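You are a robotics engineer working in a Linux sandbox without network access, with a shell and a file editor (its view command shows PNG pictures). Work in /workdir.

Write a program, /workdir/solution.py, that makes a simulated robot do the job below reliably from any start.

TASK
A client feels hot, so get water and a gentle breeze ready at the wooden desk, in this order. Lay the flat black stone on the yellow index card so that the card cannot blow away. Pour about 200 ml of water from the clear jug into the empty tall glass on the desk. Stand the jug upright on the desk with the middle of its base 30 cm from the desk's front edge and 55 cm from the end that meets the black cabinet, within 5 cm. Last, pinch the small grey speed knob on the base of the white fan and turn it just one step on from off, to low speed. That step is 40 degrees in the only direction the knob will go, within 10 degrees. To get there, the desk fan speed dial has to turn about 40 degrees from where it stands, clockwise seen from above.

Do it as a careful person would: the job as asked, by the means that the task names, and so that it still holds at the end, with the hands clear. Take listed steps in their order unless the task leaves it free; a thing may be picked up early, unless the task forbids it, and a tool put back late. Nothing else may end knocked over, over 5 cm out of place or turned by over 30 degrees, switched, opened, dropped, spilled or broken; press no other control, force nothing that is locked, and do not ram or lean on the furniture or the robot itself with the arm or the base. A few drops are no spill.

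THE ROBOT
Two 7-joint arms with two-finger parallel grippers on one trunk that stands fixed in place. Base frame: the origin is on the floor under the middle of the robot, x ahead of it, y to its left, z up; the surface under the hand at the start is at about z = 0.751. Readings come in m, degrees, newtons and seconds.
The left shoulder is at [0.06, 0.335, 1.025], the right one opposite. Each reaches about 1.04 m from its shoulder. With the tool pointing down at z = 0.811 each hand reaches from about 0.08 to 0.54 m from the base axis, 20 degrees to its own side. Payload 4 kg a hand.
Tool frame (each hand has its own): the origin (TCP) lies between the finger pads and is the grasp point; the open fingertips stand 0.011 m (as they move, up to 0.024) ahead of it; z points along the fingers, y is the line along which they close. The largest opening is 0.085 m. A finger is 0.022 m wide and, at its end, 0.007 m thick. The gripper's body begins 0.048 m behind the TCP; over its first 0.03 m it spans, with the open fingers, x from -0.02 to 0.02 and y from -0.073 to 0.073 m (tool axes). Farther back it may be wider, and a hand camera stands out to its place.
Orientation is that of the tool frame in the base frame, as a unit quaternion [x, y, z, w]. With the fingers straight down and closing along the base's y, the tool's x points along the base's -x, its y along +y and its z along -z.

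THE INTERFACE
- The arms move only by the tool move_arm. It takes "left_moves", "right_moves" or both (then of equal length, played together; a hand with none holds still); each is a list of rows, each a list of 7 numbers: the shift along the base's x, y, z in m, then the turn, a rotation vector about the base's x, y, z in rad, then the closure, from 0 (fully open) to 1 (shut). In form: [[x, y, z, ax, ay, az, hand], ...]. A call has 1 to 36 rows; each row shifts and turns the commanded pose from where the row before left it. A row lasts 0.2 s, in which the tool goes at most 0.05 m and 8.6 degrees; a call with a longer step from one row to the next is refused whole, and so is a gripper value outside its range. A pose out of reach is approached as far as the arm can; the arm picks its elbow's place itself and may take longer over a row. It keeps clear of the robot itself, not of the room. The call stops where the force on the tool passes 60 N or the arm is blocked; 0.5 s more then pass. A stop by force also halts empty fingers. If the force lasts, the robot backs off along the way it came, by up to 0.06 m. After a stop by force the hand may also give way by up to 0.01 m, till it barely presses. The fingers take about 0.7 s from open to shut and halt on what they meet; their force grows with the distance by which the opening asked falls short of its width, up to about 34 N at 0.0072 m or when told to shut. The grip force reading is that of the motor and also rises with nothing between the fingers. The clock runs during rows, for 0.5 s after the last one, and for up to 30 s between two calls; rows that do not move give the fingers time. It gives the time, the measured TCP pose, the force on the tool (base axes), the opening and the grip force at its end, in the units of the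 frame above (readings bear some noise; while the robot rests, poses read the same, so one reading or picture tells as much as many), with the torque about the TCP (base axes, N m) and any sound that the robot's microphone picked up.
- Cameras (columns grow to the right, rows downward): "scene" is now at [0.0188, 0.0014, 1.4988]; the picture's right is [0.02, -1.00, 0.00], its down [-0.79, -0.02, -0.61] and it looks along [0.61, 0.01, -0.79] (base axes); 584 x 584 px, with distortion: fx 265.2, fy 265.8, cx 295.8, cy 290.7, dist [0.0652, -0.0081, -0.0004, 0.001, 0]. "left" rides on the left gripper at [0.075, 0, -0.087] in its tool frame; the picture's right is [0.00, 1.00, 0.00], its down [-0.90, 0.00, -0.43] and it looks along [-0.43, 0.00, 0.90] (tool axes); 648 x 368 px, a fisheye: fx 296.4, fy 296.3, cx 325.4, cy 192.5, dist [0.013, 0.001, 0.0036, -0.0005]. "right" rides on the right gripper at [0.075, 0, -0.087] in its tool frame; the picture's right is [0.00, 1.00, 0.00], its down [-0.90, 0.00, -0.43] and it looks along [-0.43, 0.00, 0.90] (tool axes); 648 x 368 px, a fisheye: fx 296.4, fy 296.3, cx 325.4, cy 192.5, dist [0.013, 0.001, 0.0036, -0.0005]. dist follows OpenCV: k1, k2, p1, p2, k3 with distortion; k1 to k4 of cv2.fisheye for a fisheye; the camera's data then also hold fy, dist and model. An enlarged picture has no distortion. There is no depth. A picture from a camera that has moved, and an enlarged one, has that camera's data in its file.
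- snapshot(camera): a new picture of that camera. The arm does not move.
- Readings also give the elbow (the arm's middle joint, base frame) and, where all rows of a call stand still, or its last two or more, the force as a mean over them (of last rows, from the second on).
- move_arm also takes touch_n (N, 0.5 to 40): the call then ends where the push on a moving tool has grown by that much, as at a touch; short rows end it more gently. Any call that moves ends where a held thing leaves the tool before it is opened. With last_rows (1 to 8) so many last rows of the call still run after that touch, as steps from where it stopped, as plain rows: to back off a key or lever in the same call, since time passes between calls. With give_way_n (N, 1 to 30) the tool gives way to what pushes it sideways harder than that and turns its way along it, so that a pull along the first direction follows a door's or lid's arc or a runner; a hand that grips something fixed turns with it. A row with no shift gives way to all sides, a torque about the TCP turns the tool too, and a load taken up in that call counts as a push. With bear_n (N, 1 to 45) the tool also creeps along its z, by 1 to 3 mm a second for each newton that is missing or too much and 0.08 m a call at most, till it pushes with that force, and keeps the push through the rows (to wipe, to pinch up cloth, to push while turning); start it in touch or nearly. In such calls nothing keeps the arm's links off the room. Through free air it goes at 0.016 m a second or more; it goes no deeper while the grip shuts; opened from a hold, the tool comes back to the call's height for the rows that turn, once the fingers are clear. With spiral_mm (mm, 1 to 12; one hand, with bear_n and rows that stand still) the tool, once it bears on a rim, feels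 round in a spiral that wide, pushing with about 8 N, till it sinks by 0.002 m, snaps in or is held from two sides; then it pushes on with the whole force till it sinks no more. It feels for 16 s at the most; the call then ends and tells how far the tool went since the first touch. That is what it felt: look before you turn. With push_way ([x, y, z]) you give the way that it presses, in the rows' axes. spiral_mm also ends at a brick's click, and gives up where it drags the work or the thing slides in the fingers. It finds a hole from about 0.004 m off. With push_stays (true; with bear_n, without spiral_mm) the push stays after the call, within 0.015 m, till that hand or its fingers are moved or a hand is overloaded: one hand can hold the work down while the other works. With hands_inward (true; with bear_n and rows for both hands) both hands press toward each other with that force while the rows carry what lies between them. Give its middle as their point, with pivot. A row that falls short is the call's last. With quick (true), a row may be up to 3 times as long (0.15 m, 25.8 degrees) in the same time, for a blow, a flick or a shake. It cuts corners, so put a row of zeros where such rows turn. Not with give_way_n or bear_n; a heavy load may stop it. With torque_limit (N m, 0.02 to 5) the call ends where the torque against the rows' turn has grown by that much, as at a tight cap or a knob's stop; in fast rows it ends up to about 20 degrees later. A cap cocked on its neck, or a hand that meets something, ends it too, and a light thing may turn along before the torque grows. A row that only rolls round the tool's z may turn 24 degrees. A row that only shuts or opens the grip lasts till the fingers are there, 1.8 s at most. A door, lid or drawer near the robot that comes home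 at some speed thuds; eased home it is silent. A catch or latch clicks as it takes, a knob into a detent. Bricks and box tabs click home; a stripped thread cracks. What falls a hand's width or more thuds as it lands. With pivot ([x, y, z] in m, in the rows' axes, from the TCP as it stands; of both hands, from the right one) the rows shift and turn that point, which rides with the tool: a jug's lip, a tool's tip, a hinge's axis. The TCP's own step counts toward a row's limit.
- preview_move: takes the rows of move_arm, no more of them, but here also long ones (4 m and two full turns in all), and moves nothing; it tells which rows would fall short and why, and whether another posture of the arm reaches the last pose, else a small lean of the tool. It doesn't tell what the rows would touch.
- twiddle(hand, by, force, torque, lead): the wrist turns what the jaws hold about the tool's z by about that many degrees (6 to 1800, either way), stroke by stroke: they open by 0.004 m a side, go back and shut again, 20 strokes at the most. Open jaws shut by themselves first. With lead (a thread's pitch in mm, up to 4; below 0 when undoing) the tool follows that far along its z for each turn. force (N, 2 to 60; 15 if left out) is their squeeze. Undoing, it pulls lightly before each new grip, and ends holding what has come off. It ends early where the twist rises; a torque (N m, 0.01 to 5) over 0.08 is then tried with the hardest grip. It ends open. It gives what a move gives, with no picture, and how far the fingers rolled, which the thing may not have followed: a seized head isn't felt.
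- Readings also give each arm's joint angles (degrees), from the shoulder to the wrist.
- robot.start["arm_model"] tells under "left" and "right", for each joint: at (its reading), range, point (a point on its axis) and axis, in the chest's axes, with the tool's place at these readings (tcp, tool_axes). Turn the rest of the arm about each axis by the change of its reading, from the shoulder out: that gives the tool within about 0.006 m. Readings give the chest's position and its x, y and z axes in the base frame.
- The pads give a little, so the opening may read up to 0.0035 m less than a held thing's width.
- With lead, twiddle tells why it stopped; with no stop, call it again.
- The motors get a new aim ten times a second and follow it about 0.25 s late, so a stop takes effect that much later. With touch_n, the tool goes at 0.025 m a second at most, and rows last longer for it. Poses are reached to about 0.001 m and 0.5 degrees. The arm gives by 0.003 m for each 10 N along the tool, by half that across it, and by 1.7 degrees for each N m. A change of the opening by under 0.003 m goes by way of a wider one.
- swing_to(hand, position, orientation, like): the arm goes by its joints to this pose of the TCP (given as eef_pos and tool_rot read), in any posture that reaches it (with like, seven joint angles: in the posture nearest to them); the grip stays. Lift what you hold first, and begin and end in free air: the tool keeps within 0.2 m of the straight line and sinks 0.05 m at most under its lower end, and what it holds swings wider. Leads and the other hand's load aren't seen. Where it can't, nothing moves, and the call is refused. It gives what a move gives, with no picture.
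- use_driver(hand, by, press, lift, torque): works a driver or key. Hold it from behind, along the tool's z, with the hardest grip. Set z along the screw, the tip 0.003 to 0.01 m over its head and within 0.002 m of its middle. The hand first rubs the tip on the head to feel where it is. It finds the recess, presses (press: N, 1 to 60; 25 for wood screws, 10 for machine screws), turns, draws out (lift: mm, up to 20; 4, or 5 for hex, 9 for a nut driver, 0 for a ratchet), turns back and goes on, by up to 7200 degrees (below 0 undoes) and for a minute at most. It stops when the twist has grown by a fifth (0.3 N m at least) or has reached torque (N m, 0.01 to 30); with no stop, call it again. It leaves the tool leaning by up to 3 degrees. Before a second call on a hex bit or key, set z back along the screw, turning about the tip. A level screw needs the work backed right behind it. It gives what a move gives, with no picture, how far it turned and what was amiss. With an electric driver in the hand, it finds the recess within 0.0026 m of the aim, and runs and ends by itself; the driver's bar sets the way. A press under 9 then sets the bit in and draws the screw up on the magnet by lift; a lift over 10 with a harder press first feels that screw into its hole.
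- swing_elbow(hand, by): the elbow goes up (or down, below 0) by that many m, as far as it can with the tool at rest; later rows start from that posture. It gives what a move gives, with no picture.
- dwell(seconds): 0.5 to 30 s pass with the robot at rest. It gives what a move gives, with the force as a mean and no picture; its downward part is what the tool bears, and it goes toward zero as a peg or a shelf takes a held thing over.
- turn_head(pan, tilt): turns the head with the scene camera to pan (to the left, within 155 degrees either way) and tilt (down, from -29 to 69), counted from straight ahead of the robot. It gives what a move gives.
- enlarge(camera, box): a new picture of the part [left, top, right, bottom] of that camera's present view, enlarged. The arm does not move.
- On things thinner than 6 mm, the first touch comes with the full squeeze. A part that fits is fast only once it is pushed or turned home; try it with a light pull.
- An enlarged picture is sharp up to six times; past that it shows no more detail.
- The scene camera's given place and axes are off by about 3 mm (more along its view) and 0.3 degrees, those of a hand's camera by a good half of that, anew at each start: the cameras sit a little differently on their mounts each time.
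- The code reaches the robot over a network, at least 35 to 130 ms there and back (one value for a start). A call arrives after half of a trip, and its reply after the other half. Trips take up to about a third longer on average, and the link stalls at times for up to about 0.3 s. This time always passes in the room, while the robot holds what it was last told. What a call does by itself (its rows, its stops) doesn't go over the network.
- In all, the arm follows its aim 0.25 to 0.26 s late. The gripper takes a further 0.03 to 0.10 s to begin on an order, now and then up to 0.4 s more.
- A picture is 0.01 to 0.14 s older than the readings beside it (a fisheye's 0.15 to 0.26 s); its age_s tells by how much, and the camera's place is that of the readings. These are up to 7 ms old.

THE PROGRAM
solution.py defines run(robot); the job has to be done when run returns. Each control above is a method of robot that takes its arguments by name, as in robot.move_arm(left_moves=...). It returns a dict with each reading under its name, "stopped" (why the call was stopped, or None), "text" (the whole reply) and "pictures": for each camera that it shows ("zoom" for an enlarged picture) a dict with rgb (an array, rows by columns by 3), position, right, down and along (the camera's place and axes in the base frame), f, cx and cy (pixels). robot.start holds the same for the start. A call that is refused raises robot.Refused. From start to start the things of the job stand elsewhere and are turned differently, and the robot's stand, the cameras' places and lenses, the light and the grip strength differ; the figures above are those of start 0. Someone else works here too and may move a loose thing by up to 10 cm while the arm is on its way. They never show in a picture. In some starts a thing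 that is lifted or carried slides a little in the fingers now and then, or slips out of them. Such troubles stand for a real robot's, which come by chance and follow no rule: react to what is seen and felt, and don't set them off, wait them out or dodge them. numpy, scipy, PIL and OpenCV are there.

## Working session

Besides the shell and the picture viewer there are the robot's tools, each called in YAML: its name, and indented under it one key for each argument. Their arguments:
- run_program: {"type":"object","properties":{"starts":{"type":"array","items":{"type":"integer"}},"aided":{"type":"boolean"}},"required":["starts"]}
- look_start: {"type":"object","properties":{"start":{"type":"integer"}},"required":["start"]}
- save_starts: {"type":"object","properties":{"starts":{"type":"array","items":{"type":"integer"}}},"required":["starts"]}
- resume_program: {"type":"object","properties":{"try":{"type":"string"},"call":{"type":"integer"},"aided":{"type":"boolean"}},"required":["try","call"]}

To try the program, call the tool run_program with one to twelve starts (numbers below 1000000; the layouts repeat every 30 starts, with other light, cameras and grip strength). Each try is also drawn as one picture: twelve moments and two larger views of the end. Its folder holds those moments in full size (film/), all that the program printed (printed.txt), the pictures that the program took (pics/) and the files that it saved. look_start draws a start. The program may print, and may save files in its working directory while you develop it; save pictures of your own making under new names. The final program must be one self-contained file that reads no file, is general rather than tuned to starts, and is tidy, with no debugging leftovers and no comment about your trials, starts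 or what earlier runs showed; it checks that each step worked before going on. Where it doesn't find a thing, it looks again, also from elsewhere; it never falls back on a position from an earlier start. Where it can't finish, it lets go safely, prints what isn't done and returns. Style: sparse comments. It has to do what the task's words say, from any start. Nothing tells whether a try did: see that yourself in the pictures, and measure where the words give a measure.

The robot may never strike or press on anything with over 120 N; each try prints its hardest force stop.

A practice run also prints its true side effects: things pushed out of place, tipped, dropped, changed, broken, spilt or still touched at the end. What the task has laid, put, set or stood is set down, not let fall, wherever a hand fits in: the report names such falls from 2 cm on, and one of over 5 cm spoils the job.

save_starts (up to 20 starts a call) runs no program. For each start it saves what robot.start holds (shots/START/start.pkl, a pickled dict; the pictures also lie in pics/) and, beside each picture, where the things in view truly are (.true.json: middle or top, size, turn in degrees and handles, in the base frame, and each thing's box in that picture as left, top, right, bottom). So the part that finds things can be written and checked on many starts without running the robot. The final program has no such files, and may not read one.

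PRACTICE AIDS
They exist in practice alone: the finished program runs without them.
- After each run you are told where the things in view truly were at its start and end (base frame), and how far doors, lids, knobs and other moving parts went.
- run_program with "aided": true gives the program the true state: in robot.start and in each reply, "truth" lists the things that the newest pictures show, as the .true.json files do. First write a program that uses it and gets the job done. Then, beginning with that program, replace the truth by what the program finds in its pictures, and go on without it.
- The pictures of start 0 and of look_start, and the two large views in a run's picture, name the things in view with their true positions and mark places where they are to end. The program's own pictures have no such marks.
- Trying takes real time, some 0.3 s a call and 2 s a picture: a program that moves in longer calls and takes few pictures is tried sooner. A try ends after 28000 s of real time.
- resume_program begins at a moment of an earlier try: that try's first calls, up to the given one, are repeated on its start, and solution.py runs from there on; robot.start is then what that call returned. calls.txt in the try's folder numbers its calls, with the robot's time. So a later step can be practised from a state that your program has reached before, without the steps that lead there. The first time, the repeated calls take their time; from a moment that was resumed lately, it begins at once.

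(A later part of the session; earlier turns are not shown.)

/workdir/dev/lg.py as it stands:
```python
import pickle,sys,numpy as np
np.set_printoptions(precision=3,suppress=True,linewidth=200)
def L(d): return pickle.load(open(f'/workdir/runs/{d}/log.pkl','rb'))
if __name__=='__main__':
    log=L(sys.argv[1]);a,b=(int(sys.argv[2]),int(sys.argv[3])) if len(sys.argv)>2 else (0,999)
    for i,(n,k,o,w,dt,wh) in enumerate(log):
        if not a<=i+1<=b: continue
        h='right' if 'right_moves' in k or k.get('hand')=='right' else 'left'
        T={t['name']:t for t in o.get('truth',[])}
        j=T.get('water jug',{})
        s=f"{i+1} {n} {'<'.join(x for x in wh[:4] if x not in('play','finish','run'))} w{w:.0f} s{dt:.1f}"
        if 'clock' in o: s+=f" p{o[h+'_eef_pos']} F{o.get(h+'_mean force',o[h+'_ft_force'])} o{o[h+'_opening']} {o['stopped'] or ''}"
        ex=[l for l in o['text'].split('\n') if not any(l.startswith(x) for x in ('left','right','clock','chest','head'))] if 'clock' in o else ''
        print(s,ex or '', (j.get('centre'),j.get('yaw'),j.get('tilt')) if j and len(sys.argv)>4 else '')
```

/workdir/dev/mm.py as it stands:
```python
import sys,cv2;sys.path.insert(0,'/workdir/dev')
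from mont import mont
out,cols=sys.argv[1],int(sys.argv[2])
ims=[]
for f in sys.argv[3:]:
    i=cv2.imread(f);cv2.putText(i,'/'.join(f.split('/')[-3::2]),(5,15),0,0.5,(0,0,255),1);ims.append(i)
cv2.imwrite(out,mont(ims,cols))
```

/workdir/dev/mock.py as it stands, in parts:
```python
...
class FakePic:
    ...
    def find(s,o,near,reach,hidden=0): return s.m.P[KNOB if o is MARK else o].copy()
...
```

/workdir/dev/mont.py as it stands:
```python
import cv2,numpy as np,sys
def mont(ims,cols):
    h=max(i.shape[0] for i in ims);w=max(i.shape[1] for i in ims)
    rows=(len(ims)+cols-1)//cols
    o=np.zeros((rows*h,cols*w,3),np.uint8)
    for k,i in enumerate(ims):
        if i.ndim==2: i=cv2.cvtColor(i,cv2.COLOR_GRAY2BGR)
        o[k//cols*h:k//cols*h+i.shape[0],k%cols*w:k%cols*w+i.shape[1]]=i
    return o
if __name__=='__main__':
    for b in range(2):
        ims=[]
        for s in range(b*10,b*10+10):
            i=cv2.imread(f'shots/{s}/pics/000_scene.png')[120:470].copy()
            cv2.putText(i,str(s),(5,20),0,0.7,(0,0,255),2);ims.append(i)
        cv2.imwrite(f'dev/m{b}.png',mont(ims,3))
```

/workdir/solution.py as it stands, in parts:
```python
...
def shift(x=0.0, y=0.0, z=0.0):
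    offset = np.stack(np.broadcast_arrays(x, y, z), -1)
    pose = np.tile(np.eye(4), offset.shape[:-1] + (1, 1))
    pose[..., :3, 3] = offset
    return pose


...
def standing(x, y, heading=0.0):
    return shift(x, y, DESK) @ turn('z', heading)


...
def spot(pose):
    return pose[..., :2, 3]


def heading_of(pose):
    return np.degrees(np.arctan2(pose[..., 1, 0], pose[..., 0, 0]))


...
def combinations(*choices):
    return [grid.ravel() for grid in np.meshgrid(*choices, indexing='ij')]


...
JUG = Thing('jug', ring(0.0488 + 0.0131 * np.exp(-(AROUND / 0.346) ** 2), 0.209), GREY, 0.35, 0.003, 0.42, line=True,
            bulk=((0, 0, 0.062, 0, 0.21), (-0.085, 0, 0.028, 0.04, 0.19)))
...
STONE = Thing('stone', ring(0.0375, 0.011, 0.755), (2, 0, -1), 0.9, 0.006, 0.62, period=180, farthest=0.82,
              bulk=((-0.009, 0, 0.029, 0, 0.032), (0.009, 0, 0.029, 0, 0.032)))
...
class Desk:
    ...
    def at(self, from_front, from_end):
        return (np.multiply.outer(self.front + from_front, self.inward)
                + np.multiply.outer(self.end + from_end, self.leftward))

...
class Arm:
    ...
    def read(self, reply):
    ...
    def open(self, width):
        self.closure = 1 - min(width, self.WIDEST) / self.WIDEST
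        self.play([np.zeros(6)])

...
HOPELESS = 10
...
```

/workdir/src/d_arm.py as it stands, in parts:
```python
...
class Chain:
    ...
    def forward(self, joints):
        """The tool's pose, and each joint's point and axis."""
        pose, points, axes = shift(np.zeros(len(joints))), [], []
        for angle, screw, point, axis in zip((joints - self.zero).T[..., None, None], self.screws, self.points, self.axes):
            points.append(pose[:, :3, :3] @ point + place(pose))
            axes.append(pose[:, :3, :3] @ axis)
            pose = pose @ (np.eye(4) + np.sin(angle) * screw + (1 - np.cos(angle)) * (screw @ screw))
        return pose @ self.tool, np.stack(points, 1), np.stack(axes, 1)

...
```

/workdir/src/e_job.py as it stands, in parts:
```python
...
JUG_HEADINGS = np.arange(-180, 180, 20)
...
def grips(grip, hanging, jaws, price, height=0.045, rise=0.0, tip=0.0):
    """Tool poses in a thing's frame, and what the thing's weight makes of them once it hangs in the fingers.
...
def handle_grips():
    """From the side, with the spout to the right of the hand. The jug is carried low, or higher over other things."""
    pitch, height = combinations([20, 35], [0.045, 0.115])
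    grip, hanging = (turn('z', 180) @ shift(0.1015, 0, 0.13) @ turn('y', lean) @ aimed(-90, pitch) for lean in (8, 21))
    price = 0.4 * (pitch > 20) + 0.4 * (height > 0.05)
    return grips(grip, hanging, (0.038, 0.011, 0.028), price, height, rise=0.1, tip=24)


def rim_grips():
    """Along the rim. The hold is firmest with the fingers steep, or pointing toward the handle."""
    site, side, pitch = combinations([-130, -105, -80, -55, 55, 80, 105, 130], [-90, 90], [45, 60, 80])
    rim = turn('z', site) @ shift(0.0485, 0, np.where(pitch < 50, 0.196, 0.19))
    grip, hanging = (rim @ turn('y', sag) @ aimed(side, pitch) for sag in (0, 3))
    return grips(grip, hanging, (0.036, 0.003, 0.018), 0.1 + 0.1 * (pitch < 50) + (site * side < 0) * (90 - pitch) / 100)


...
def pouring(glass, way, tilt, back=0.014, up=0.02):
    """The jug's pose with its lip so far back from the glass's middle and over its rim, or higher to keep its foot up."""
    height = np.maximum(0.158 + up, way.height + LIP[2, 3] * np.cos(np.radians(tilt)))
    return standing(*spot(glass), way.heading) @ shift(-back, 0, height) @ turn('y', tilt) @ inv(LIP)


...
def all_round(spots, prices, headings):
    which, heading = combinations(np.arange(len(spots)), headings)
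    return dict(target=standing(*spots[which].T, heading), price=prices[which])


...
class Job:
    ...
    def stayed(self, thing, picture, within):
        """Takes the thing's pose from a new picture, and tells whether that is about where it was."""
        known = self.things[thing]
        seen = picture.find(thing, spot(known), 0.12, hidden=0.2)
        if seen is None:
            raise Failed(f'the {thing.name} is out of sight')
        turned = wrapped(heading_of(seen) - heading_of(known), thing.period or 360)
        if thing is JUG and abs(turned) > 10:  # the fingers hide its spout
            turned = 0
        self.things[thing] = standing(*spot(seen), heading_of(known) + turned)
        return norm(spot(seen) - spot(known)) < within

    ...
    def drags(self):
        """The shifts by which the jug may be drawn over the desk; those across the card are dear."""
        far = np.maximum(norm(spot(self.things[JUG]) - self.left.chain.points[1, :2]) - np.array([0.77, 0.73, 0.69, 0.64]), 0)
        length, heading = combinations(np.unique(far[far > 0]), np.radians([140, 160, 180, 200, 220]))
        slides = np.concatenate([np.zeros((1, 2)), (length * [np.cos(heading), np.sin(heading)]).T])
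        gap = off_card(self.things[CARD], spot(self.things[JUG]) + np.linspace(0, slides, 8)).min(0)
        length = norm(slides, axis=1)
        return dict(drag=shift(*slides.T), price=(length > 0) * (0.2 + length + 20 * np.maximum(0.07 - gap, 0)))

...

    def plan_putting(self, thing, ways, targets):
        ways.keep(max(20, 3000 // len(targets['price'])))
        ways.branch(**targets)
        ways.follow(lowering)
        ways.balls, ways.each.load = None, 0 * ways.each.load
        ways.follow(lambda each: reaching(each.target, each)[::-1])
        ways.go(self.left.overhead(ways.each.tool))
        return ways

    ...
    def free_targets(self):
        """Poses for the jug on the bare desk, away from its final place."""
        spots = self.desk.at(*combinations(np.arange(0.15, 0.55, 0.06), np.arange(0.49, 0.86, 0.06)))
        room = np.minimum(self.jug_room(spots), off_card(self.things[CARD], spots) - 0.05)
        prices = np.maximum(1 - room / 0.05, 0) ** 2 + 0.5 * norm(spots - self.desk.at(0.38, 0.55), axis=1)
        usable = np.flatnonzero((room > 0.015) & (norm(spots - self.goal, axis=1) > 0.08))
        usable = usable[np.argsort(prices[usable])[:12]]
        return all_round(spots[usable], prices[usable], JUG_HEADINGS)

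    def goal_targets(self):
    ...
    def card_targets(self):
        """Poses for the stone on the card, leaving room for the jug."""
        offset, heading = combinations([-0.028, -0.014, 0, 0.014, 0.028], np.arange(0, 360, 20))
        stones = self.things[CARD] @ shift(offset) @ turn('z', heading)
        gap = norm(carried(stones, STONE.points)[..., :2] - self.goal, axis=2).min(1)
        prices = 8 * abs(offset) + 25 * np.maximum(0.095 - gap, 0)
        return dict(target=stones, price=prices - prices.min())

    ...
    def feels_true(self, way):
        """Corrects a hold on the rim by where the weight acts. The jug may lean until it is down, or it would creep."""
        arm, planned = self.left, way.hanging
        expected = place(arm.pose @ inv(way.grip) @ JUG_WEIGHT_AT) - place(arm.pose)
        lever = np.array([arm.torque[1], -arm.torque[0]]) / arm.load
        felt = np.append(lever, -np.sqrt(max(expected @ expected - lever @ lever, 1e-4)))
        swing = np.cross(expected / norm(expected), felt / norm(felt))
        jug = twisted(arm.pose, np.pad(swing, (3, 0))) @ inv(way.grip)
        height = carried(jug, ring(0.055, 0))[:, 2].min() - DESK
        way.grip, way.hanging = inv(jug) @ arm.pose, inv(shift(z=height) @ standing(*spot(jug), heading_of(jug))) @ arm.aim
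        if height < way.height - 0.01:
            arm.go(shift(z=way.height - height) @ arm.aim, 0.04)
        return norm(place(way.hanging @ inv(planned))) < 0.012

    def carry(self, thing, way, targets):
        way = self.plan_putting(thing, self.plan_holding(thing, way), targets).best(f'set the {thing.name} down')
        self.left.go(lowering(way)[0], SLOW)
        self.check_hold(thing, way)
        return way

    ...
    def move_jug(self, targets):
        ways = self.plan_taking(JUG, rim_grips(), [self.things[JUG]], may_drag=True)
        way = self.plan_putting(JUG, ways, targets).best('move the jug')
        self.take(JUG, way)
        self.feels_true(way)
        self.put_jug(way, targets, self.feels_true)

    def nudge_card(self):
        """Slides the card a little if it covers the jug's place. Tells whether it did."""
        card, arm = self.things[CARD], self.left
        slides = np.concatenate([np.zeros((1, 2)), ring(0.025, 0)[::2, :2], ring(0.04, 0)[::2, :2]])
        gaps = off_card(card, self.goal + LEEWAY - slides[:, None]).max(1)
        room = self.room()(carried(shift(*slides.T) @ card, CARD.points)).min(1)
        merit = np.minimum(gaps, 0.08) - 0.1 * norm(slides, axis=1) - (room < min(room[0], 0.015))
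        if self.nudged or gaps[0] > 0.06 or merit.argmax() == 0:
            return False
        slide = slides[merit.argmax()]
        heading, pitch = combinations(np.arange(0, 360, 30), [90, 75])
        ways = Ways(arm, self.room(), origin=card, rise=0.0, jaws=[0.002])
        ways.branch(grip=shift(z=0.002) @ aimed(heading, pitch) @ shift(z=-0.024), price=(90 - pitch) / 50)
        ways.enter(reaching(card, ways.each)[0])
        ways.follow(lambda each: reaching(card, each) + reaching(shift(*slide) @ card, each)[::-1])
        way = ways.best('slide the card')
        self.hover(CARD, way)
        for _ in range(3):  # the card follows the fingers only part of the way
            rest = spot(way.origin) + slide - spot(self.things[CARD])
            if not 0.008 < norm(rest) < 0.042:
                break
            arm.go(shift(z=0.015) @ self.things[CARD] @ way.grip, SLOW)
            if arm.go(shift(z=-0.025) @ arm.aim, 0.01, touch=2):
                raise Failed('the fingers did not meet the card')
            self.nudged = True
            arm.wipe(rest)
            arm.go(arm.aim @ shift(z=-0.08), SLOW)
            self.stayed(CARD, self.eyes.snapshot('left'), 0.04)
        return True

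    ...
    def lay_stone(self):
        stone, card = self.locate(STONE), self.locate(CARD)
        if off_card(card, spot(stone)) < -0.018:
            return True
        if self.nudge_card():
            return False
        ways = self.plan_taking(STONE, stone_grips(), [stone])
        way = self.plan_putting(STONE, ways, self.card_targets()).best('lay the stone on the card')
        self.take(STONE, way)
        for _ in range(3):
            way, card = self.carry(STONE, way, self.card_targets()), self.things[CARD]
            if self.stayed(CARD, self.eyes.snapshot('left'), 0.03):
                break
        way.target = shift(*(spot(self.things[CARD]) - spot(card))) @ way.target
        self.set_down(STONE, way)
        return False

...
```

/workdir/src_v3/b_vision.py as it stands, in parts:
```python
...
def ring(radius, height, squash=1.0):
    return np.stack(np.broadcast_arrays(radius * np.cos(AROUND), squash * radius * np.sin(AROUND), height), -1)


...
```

```bash
cd /workdir; cp -r src src_v4; python - <<'E'
import re
def sub(f,a,b):
    s=open(f).read(); assert s.count(a)==1,(f,a,s.count(a)); open(f,'w').write(s.replace(a,b))
e='src/e_job.py'
sub(e,"""        known = self.things[thing]
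        seen = picture.find(thing, spot(known), 0.12, hidden=0.2)
""","""        known = self.things[thing]
        reach = 0.055 if thing is STONE else 0.12  # farther out, a finger could pass for the stone
        seen = picture.find(thing, spot(known), reach, hidden=0.2)
""")
sub(e,"(0.038, 0.011, 0.028)","(0.038, 0.011, 0.032)")
sub(e,"""        prices = np.maximum(1 - room / 0.05, 0) ** 2 + 0.5 * norm(spots - self.desk.at(0.38, 0.55), axis=1)
        usable = np.flatnonzero((room > 0.015) & (norm(spots - self.goal, axis=1) > 0.08))
        usable = usable[np.argsort(prices[usable])[:12]]
        return all_round(spots[usable], prices[usable], JUG_HEADINGS)
""","""        prices = (np.maximum(1 - room / 0.05, 0) ** 2 + 0.5 * norm(spots - self.desk.at(0.38, 0.55), axis=1)
                  + HOPELESS * ((room < 0.015) | (norm(spots - self.goal, axis=1) < 0.08)))
        best = np.argsort(prices)[:12]
        return all_round(spots[best], prices[best], JUG_HEADINGS)
""")
E
bash dev/build.sh; awk 'length>120{print FILENAME": "FNR": "length}' src/*.py; python -m pyflakes solution.py 2>&1 | head; wc -l solution.py; cat dev/build.sh; sed -n 1,200p dev/mock.py
```

```text
1180 solution.py
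src/d_arm.py: 29: 123
src/e_job.py: 47: 121
src/e_job.py: 70: 122
src/e_job.py: 198: 126
src/e_job.py: 304: 121
src/e_job.py: 327: 123
python3.13: No module named pyflakes
1180 solution.py
#!/bin/bash
cd /workdir
cat src/*.py > solution.py
[ "$1" = dev ] && cat dev/footer.py >> solution.py
python -m py_compile solution.py && wc -l solution.py
"""Kinematic mock with true poses instead of pictures."""
import os
os.environ['OMP_NUM_THREADS']=os.environ['OPENBLAS_NUM_THREADS']='1'
from v2 import *
from truth import truth
import copy
np.set_printoptions(precision=2,suppress=True,linewidth=190)
_p=pic('/workdir/runs/009_start36/pics/005_zoom.png');_T=truth_of('/workdir/runs/009_start36')
DESK0=Desk(_p,{o:_p.matches(o,spot(true_pose(_T,o)),0.03)[0][1] for o in (JUG,GLASS,STONE,CARD)});TOP0=np.array(_T['desk']['top'][:2])
class Mock:
    class Refused(Exception): pass
    def __init__(s,n,seed=0):
        s.start=pickle.load(open(f'/workdir/shots/{n}/start.pkl','rb'));T=truth(n)
        s.P={o:true_pose(T,o) for o in (JUG,GLASS,STONE,CARD,FAN,KNOB)};s.P[KNOB]=standing(*spot(s.P[KNOB]))
        s.off=np.array(T['desk']['top'][:2])-TOP0;s.goal=np.array(T['desk']['top'][:2])-(0.22,0.25)
        if seed:
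            r=np.random.default_rng(seed*100+n)
            rad={JUG:0.085,GLASS:0.04,STONE:0.04,CARD:0.07}
            for o in rad:
                for _ in range(100):
                    Q=standing(*(spot(s.P[o])+r.uniform(-0.06,0.06,2)),r.uniform(-180,180))
                    if all(norm(spot(Q)-spot(s.P[k]))>rad[o]+rad[k]+0.04 for k in rad if k is not o) and DESK0.room(place(Q)-(*s.off,0))>rad[o]+0.02 and spot(Q)[0]-s.off[0]>0.29 and spot(Q)[1]-s.off[1]>-0.39 and spot(Q)[0]<0.96: s.P[o]=Q;break
        s.c={h:Chain(s.start,h) for h in ('left','right')};s.q={h:s.c[h].zero[None].copy() for h in s.c}
        s.aim={h:s.c[h].tool.copy() for h in s.c};s.t=0;s.open={h:0.085 for h in s.c};s.held={h:None for h in s.c};s.ml=0;s.worst=0
    def tool(s,h): return s.c[h].forward(s.q[h])[0][0]
    def rep(s,stop=None):
        r=dict(stopped=stop)
        for h in s.c:
            P=s.tool(h);r[h+'_eef_pos']=place(P).tolist();r[h+'_tool_rot']=Rotation.from_matrix(P[:3,:3]).as_quat().tolist();r[h+'_joint angles']=np.degrees(s.q[h][0]).tolist();r[h+'_opening']=s.open[h]
            w=0
            if s.held[h] and s.held[h][0] is JUG and place(s.P[JUG])[2]>DESK+0.004: w=15.2-s.ml*0.00981
            r[h+'_ft_force']=[0,0,-w];d=place(s.P[JUG]@JUG_WEIGHT_AT)-place(P);r[h+'_ft_torque']=np.cross(d,[0,0,-w])
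        return r
    def move_arm(s,left_moves=None,right_moves=None,touch_n=None,bear_n=None):
        h,rows=('left',left_moves) if left_moves else ('right',right_moves)
        s.t+=0.6
        for r in rows:
            assert len(rows)<=36 and norm(r[:3])<=0.05 and np.degrees(norm(r[3:6]))<=8.6 and 0<=r[6]<=1,r
            s.aim[h]=twisted(s.aim[h],np.array(r[:6]));s.q[h]=s.c[h].toward(s.q[h],s.aim[h][None],4);s.t+=0.2;P=s.tool(h)
            s.worst=max(s.worst,norm(twist(P,s.aim[h])*(1,1,1,.2,.2,.2)))
            if r[6]<1:
                if s.held[h]: o=s.held[h][0];s.P[o]=standing(*spot(s.P[o]),heading_of(s.P[o]))
                if bear_n: s.P[CARD]=shift(*r[:2])@s.P[CARD]
                if touch_n==2 and place(P)[2]<DESK+0.026: s.aim[h]=P;return s.rep('touch')
                s.held[h]=None;s.open[h]=0.085*(1-r[6])
            elif not s.held[h]:
                o=KNOB if h=='right' else STONE if place(P)[2]<0.8 else JUG
                s.held[h]=(o,inv(P)@s.P[o]);s.open[h]={KNOB:0.031,STONE:0.056,JUG:0.015}[o];s.z0=place(P)[2]
            else:
                o,H=s.held[h];s.P[o]=P@H
                if o is JUG and s.P[o][2,2]>0.9: s.P[o]=shift(z=place(P)[2]-s.z0)@standing(*spot(s.P[o]),heading_of(s.P[o])) if s.P[o][2,2]>0.95 else s.P[o]
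                if touch_n and place(P)[2]<s.z0: s.aim[h]=P;return s.rep('touch')
        return s.rep()
    def swing_to(s,hand,position,orientation,like=None):
        P=shift(*position);P[:3,:3]=Rotation.from_quat(orientation).as_matrix();s.aim[hand]=P;s.t+=10
        s.q[hand]=s.c[hand].toward(np.radians([like]),P[None],40);return s.rep()
    def dwell(s,seconds):
        s.t+=seconds;s.ml+=0.75*max(0,29*(np.degrees(np.arccos(s.P[JUG][2,2]))-65.3)-s.ml);return s.rep()
class FakePic:
    eye=np.array([0.019,0,1.499])
    def __init__(s,m): s.m=m
    def find(s,o,near,reach,hidden=0): return s.m.P[KNOB if o is MARK else o].copy()
    def find_held_jug(s,e,t): return s.m.P[JUG] if s.m.P[JUG][2,2]<0.75 else e
class Eyes:
    def __init__(s,m): s.m=m;s.head=FakePic(m)
    def face(s,p): return s.head
    snapshot=lambda s,*a:s.head
    close_up=overview=snapshot
    def glance(s,o,*a): return s.m.P[o].copy()
    search=glance
def Desk(p,loose):
    d=copy.copy(DESK0);o=p.m.off;d.LOW=tuple(np.array(d.LOW)+o);d.front+=o[0];d.back+=o[0];d.end+=o[1];return d
_best=Ways.best
V=int(os.environ.get('V',0))
def best(s,purpose):
    s.keep(1);e=s.each;c=s.costs()[0]
    if V or c>1.6: print('   ',purpose,round(c,2),'price',e.price[0].round(2),e.strain[0],*[f'{k}={getattr(e,k)[0]:.2f}' for k in('heading','rise','height') if hasattr(e,k)],*([spot(e.drag[0])] if hasattr(e,'drag') else []),*([spot(e.target[0]),round(heading_of(e.target[0]))] if hasattr(e,'target') else []),'q',np.degrees(e.joints[0]).round())
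    s.arm.robot.log.append(f'{purpose.split()[0]}:{c:.1f}')
    return _best(s,purpose)
Ways.best=best
import v2;v2.Eyes=Eyes;v2.Desk=Desk
if __name__=='__main__':
    for a in sys.argv[1:]:
        n,seed=(list(map(int,a.split('/')))+[0])[:2]
        m=Mock(n,seed);m.log=[];t=time.time();print(a,*[f'{o.name}{spot(m.P[o])}{heading_of(m.P[o]):.0f}' for o in (STONE,CARD,JUG,GLASS)]);run(m)
        print('  ',*m.log,f'| ml {m.ml:.0f} goal {norm(spot(m.P[JUG])-m.goal):.3f} card {off_card(m.P[CARD],spot(m.P[JUG])):.3f} worst {m.worst:.3f} sim {m.t:.0f} cpu {time.time()-t:.0f}',flush=True)
```

```bash
cd /workdir; python - <<'E'
def sub(f,a,b):
    s=open(f).read(); assert s.count(a)==1,(f,a,s.count(a)); open(f,'w').write(s.replace(a,b))
e='src/e_job.py';d='src/d_arm.py'
sub(d,"""        for angle, screw, point, axis in zip((joints - self.zero).T[..., None, None], self.screws, self.points, self.axes):
""","""        angles = (joints - self.zero).T[..., None, None]
        for angle, screw, point, axis in zip(angles, self.screws, self.points, self.axes):
""")
sub(e,"""    return grips(grip, hanging, (0.036, 0.003, 0.018), 0.1 + 0.1 * (pitch < 50) + (site * side < 0) * (90 - pitch) / 100)
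""","""    price = 0.1 + 0.1 * (pitch < 50) + (site * side < 0) * (90 - pitch) / 100
    return grips(grip, hanging, (0.036, 0.003, 0.018), price)
""")
sub(e,'''"""The jug's pose with its lip so far back from the glass's middle and over its rim, or higher to keep its foot up."""''',
'''"""The jug's pose with its lip so far back from the glass's middle and above its rim, and its foot off the desk."""''')
sub(e,"""        far = np.maximum(norm(spot(self.things[JUG]) - self.left.chain.points[1, :2]) - np.array([0.77, 0.73, 0.69, 0.64]), 0)
        length, heading = combinations(np.unique(far[far > 0]), np.radians([140, 160, 180, 200, 220]))
""","""        far = norm(spot(self.things[JUG]) - self.left.chain.points[1, :2]) - np.array([0.64, 0.69, 0.73, 0.77])
        length, heading = combinations(far[far > 0], np.radians([140, 160, 180, 200, 220]))
""")
sub(e,"""        way.grip, way.hanging = inv(jug) @ arm.pose, inv(shift(z=height) @ standing(*spot(jug), heading_of(jug))) @ arm.aim
""","""        upright = shift(z=height) @ standing(*spot(jug), heading_of(jug))
        way.grip, way.hanging = inv(jug) @ arm.pose, inv(upright) @ arm.aim
""")
E
bash dev/build.sh; awk 'length>120{print FILENAME": "FNR": "length": "$0}' src/*.py
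python - <<'E'
import ast,collections,re
s=open('/workdir/solution.py').read();t=ast.parse(s)
defs=set()
for n in ast.walk(t):
    if isinstance(n,(ast.FunctionDef,ast.ClassDef)): defs.add(n.name)
    if isinstance(n,ast.Name) and isinstance(n.ctx,ast.Store): defs.add(n.id)
    if isinstance(n,ast.Attribute) and isinstance(n.ctx,ast.Store): defs.add(n.attr)
    if isinstance(n,ast.arg): defs.add(n.arg)
    if isinstance(n,ast.alias): defs.add(n.asname or n.name)
uses=collections.Counter([n.id for n in ast.walk(t) if isinstance(n,ast.Name) and isinstance(n.ctx,ast.Load)]+[n.attr for n in ast.walk(t) if isinstance(n,ast.Attribute) and isinstance(n.ctx,ast.Load)])
print([d for d in defs if not uses[d]])
for f in ast.walk(t):
    if isinstance(f,ast.FunctionDef):
        st={n.id for n in ast.walk(f) if isinstance(n,ast.Name) and isinstance(n.ctx,ast.Store)}|{a.arg for a in f.args.args}
        ld={n.id for n in ast.walk(f) if isinstance(n,ast.Name) and isinstance(n.ctx,ast.Load)}
        if st-ld-{'_','self'}: print(f.name,st-ld-{'_','self'})
E
```

```text
1183 solution.py
src/e_job.py: 305: 121:         """Corrects the grip now in effect by how the jug shows in a picture. Tells how far its foot was off, or None."""
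['run', '__init__', '_']
plan_putting {'thing'}
```

```bash
cd /workdir; python - <<'E'
def sub(f,a,b,n=1):
    s=open(f).read(); assert s.count(a)==n,(f,a,s.count(a)); open(f,'w').write(s.replace(a,b))
e='src/e_job.py'
sub(e,'"""Corrects the grip now in effect by how the jug shows in a picture. Tells how far its foot was off, or None."""','"""Corrects the grip in effect by how the jug shows in a picture. Tells how far its foot was off, or None."""')
sub(e,"def plan_putting(self, thing, ways, targets):","def plan_putting(self, ways, targets):")
sub(e,"self.plan_putting(thing, self.plan_holding","self.plan_putting(self.plan_holding")
sub(e,"self.plan_putting(JUG, ways","self.plan_putting(ways")
sub(e,"self.plan_putting(STONE, ways","self.plan_putting(ways")
E
bash dev/build.sh; cd dev; cat > fin.py <<'E'
from lg import *
import os
for d in sorted(os.listdir('../runs')):
    if d[:3] not in sys.argv[1:]: continue
    log=L(d);T={};T0={}
    for r in log:
        for t in r[2].get('truth',[]): T[t['name']]=t;T0.setdefault(t['name'],t)
    g=np.array(T['desk']['top'][:2])-(0.22,0.25);j=T['water jug'];a=np.radians(j['yaw']);c=np.array(j['centre'][:2]);ax=c-0.023*np.array([np.cos(a),np.sin(a)])
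    cd=T['index card'];b=np.radians(cd['yaw']);R=np.array([[np.cos(b),-np.sin(b)],[np.sin(b),np.cos(b)]])
    st=(np.array(T['spa stone']['centre'][:2])-cd['centre'][:2])@R
    be=abs((ax-cd['centre'][:2])@R)-[0.0635,0.038]
    gl=[k for k in T if 'glass' in k]
    print(d,'axis %.0f mid %.0f'%(1000*np.linalg.norm(ax-g),1000*np.linalg.norm(c-g)),'tilt',j['tilt'],'stone',(st*1000).round(),'card moved %.0f %.0f'%(1000*np.linalg.norm(np.array(cd['centre'])-T0['index card']['centre']),cd['yaw']-T0['index card']['yaw']),'jug-card %.0f'%(1000*np.linalg.norm(np.maximum(be,0))),'jug-stone %.0f'%(1000*np.linalg.norm(ax-T['spa stone']['centre'][:2])))
E
python fin.py 012 013
```

```text
1183 solution.py
012_start31 axis 15 mid 36 tilt 0 stone [-3. -1.] card moved 0 0 jug-card 62 jug-stone 125
012_start34 axis 18 mid 16 tilt 0 stone [28.  0.] card moved 18 0 jug-card 61 jug-stone 121
012_start38 axis 7 mid 29 tilt 0 stone [-1. -0.] card moved 0 0 jug-card 105 jug-stone 143
012_start41 axis 5 mid 27 tilt 0 stone [0. 1.] card moved 0 0 jug-card 78 jug-stone 129
012_start47 axis 36 mid 36 tilt 2 stone [30. -2.] card moved 34 0 jug-card 23 jug-stone 99
012_start48 axis 20 mid 20 tilt 0 stone [-15.   1.] card moved 0 0 jug-card 62 jug-stone 140
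012_start62 axis 4 mid 25 tilt 0 stone [-3.  0.] card moved 1 0 jug-card 181 jug-stone 250
012_start64 axis 17 mid 10 tilt 0 stone [26.  1.] card moved 17 -1 jug-card 63 jug-stone 118
012_start66 axis 22 mid 18 tilt 0 stone [28. -2.] card moved 35 0 jug-card 70 jug-stone 128
012_start72 axis 3 mid 25 tilt 0 stone [-3.  4.] card moved 0 0 jug-card 171 jug-stone 217
012_start73 axis 27 mid 34 tilt 0 stone [26.  0.] card moved 32 -1 jug-card 59 jug-stone 108
012_start76 axis 6 mid 29 tilt 0 stone [ 1. -0.] card moved 1 0 jug-card 153 jug-stone 211
013_start100 axis 9 mid 31 tilt 0 stone [ 0. -2.] card moved 1 0 jug-card 142 jug-stone 215
013_start103 axis 4 mid 24 tilt 1 stone [31.  2.] card moved 34 1 jug-card 39 jug-stone 102
013_start104 axis 7 mid 22 tilt 0 stone [12.  0.] card moved 1 0 jug-card 72 jug-stone 135
013_start105 axis 9 mid 30 tilt 0 stone [1. 0.] card moved 0 0 jug-card 154 jug-stone 221
013_start106 axis 7 mid 16 tilt 0 stone [-1. -2.] card moved 0 0 jug-card 167 jug-stone 225
013_start108 axis 20 mid 26 tilt 0 stone [-29.  -1.] card moved 0 0 jug-card 60 jug-stone 144
013_start109 axis 26 mid 32 tilt 0 stone [-1.  0.] card moved 0 0 jug-card 67 jug-stone 105
013_start91 axis 7 mid 29 tilt 0 stone [-0. -2.] card moved 0 0 jug-card 70 jug-stone 135
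013_start92 axis 2 mid 24 tilt 0 stone [ 3. -0.] card moved 0 0 jug-card 182 jug-stone 247
013_start93 axis 24 mid 43 tilt 2 stone [29. -1.] card moved 33 1 jug-card 30 jug-stone 123
013_start98 axis 8 mid 30 tilt 0 stone [-1. -1.] card moved 0 0 jug-card 104 jug-stone 143
013_start99 axis 12 mid 34 tilt 0 stone [1. 2.] card moved 0 0 jug-card 167 jug-stone 203
```

```bash
cd /workdir; ls runs/011_start76; cat runs/011_start76/printed.txt | tail -5; ls runs/013_start93/film; grep -v "see" runs/013_start93/debug.txt | cut -c1-200 | grep -v held;  grep "see card" runs/013_start93/debug.txt
```

```text
calls.txt
film
film.png
log.pkl
pics
printed.txt
solution.py
[197]   see fan scene 0.75 [ 0.8321 -0.2504] 0.0
[198]   see knob scene 0.64 [ 0.7616 -0.249 ] 0.0
[198]   see mark scene 0.76 [ 0.7739 -0.2577] 136.9
All done.
cpu 115.314655179 clock 536.3
00_0s.png
01_16s.png
02_43s.png
03_64s.png
04_89s.png
05_116s.png
06_139s.png
07_210s.png
08_253s.png
09_320s.png
10_398s.png
11_465s.png
[19] slide the card 0.23 price 0.03 [ 0.    0.    0.    0.44  0.    0.    0.   -0.  ] rise=0.00
[40] lay the stone on the card 0.27 price 0.08 [ 0.    0.    0.    0.44  0.    0.    0.   -0.  ] rise=0.00 height=0.04 drag [0. 0.] target [0.403 0.051] 82
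[51] set the stone down 0.18 price 0.05 [ 0.    0.    0.    0.36  0.    0.    0.   -0.  ] rise=0.00 height=0.04 target [0.403 0.051] 82
[73] move the jug 0.74 price 0.55 [ 0.    0.    0.    0.44  0.    0.    0.   -0.  ] rise=0.00 height=0.04 drag [0. 0.] target [0.595 0.047] -140
[84]   felt lean [-0. -1.] foot [0.623 0.142 0.795] True
[84] set the jug down 0.54 price 0.45 [ 0.    0.    0.    0.29  0.    0.    0.   -0.  ] rise=0.00 height=0.04 target [0.595 0.047] -160
[87]   felt lean [ 1. -1.] foot [0.599 0.045 0.798] True
[108] pour 0.36 price 0.19 [0.   0.   0.   0.41 0.   0.   0.   0.03] heading=-150.00 rise=0.10 height=0.04 drag [0. 0.]
[120] pour 0.27 price 0.16 [0.   0.   0.   0.33 0.   0.   0.   0.03] heading=-150.00 rise=0.10 height=0.04
[159] set the jug down 0.2 price 0.18 [ 0.    0.    0.    0.14  0.    0.    0.   -0.  ] rise=0.10 height=0.04 target [0.526 0.038] -140
[182] reach the fan's knob 0.22 price 0.06 [ 0.   0.   0.   0.4  0.   0.   0.  -0. ] heading=0.00 rise=0.00
[14]   see card scene 0.91 [0.4648 0.0524] 0.8
[19]   see card scene 0.91 [0.465  0.0525] 0.6
[23]   see card left 0.9 [0.4627 0.0518] 0.6
[30]   see card left 0.9 [0.4424 0.0516] 0.7
[36]   see card left 0.9 [0.4289 0.051 ] 1.4
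[40]   see card scene 0.9 [0.431  0.0522] 1.8
[54]   see card left 0.66 [0.4282 0.0534] -0.1
[71]   see card scene 0.81 [0.4305 0.0523] 1.9
```

```bash
cd /workdir; python dev/mm.py /tmp/a.png 2 runs/013_start93/film/00_0s.png runs/013_start93/film/11_465s.png; python -c "
from PIL import Image; print(Image.open('/tmp/a.png').size, Image.open('/workdir/runs/013_start93/film.png').size)"
```

```text
(1280, 400) (1280, 1000)
```

View /workdir/runs/013_start93/film.png

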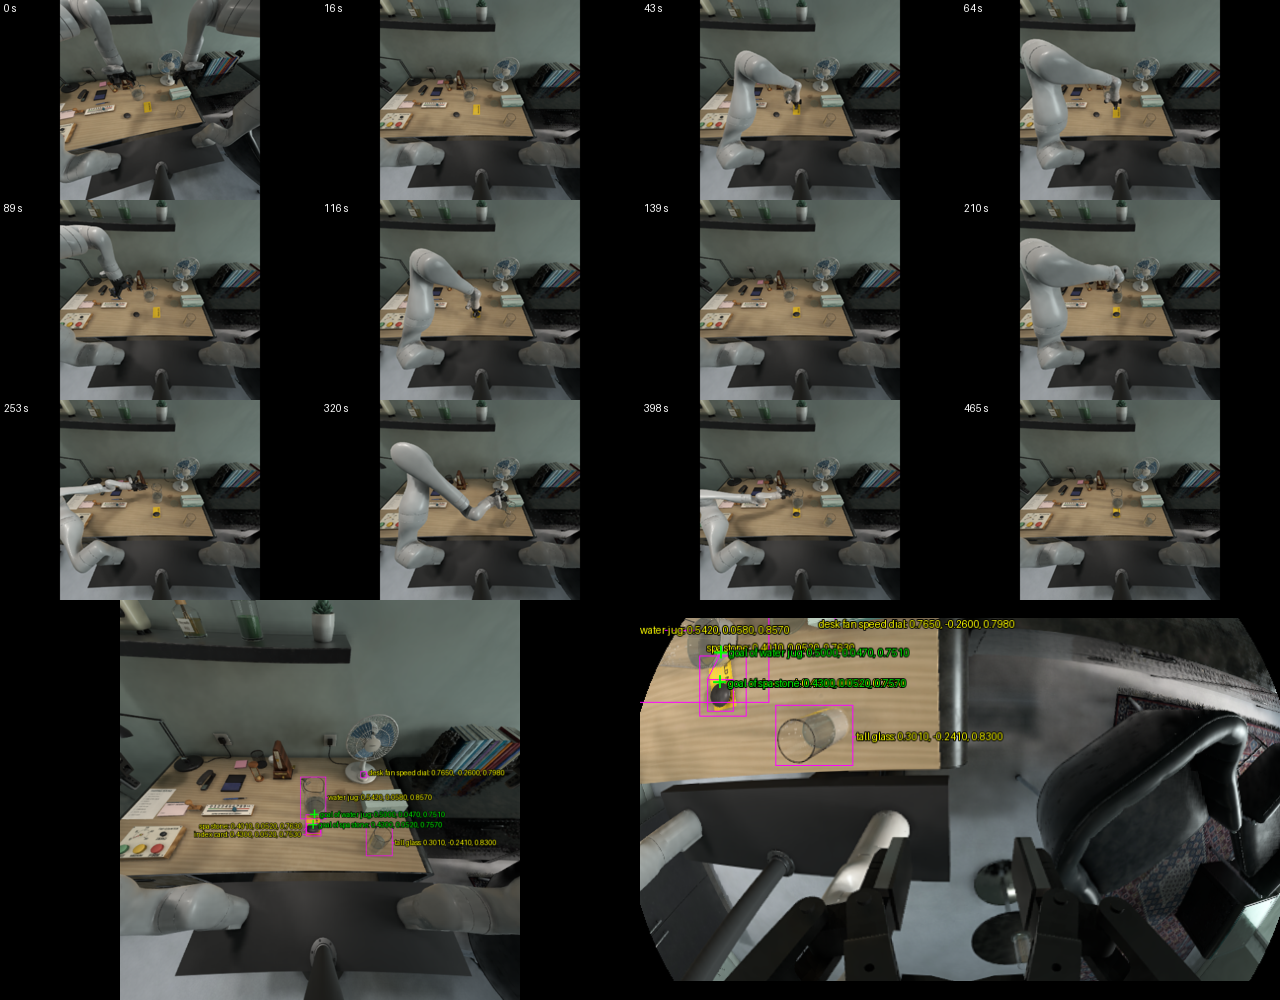

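```bash
cd /workdir; python - <<'E'
def sub(f,a,b,n=1):
    s=open(f).read(); assert s.count(a)==n,(f,a,s.count(a)); open(f,'w').write(s.replace(a,b))
e='src/e_job.py'
sub(e,"ring(0.04, 0)[::2, :2]","ring(0.043, 0)[::2, :2]")
sub(e,"0.008 < norm(rest) < 0.042","0.008 < norm(rest) < 0.045")
sub(e,"[-0.028, -0.014, 0, 0.014, 0.028]","[-0.024, -0.012, 0, 0.012, 0.024]")
import random
random.seed(5)
print([30*random.randrange(10,33000)+l for l in (3,13,17,4,6,19,16,12,11,1,7,15)])
E
bash dev/build.sh; cd dev; (python mock.py 17 3 > /tmp/m1.txt 2>&1 &) ; python mock.py 13 4 2>&1; sleep 20; cat /tmp/m1.txt; cd ..; bash dev/build.sh dev
```

```text
[502503, 705193, 57317, 915754, 489936, 102259, 308686, 222882, 731261, 922501, 485077, 748905]
1183 solution.py
13 stone[0.45 0.29]-117 card[0.52 0.09]7 jug[0.72 0.11]48 glass[0.27 0.04]-132
Poured about 193 ml.
All done.
   slide:0.2 lay:0.3 set:0.2 move:0.9 set:0.6 pour:0.3 pour:0.1 set:0.1 reach:0.2 | ml 193 goal 0.025 card 0.068 worst 0.000 sim 401 cpu 45
4 stone[0.34 0.25]-172 card[ 0.57 -0.02]-82 jug[0.91 0.07]161 glass[ 0.4  -0.33]-117
    move the jug 2.31 price 1.63 [0.   0.17 0.01 0.41 0.   0.39 0.03 0.58] rise=0.00 height=0.04 [-0.19  0.  ] [0.54 0.18] -180 q [157.  13. 133. 125.   6.  21. -22.]
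Poured about 193 ml.
All done.
   slide:0.2 lay:0.4 set:0.2 move:2.3 set:1.1 pour:0.8 pour:0.2 set:0.2 reach:0.2 | ml 193 goal 0.007 card 0.061 worst 0.000 sim 403 cpu 77
17 stone[ 0.36 -0.  ]177 card[0.55 0.02]-111 jug[0.88 0.09]101 glass[ 0.41 -0.21]-83
Poured about 193 ml.
All done.
   slide:0.2 lay:0.3 set:0.2 move:1.3 set:0.7 pour:0.3 pour:0.2 set:0.4 reach:0.2 | ml 193 goal 0.024 card 0.028 worst 0.000 sim 397 cpu 56
3 stone[0.4  0.26]55 card[0.46 0.05]-179 jug[0.62 0.14]93 glass[ 0.3  -0.24]-180
Poured about 193 ml.
All done.
   slide:0.2 lay:0.3 set:0.2 move:0.7 set:0.6 pour:0.4 pour:0.3 set:0.2 reach:0.2 | ml 193 goal 0.028 card 0.042 worst 0.000 sim 394 cpu 54
1243 solution.py
```

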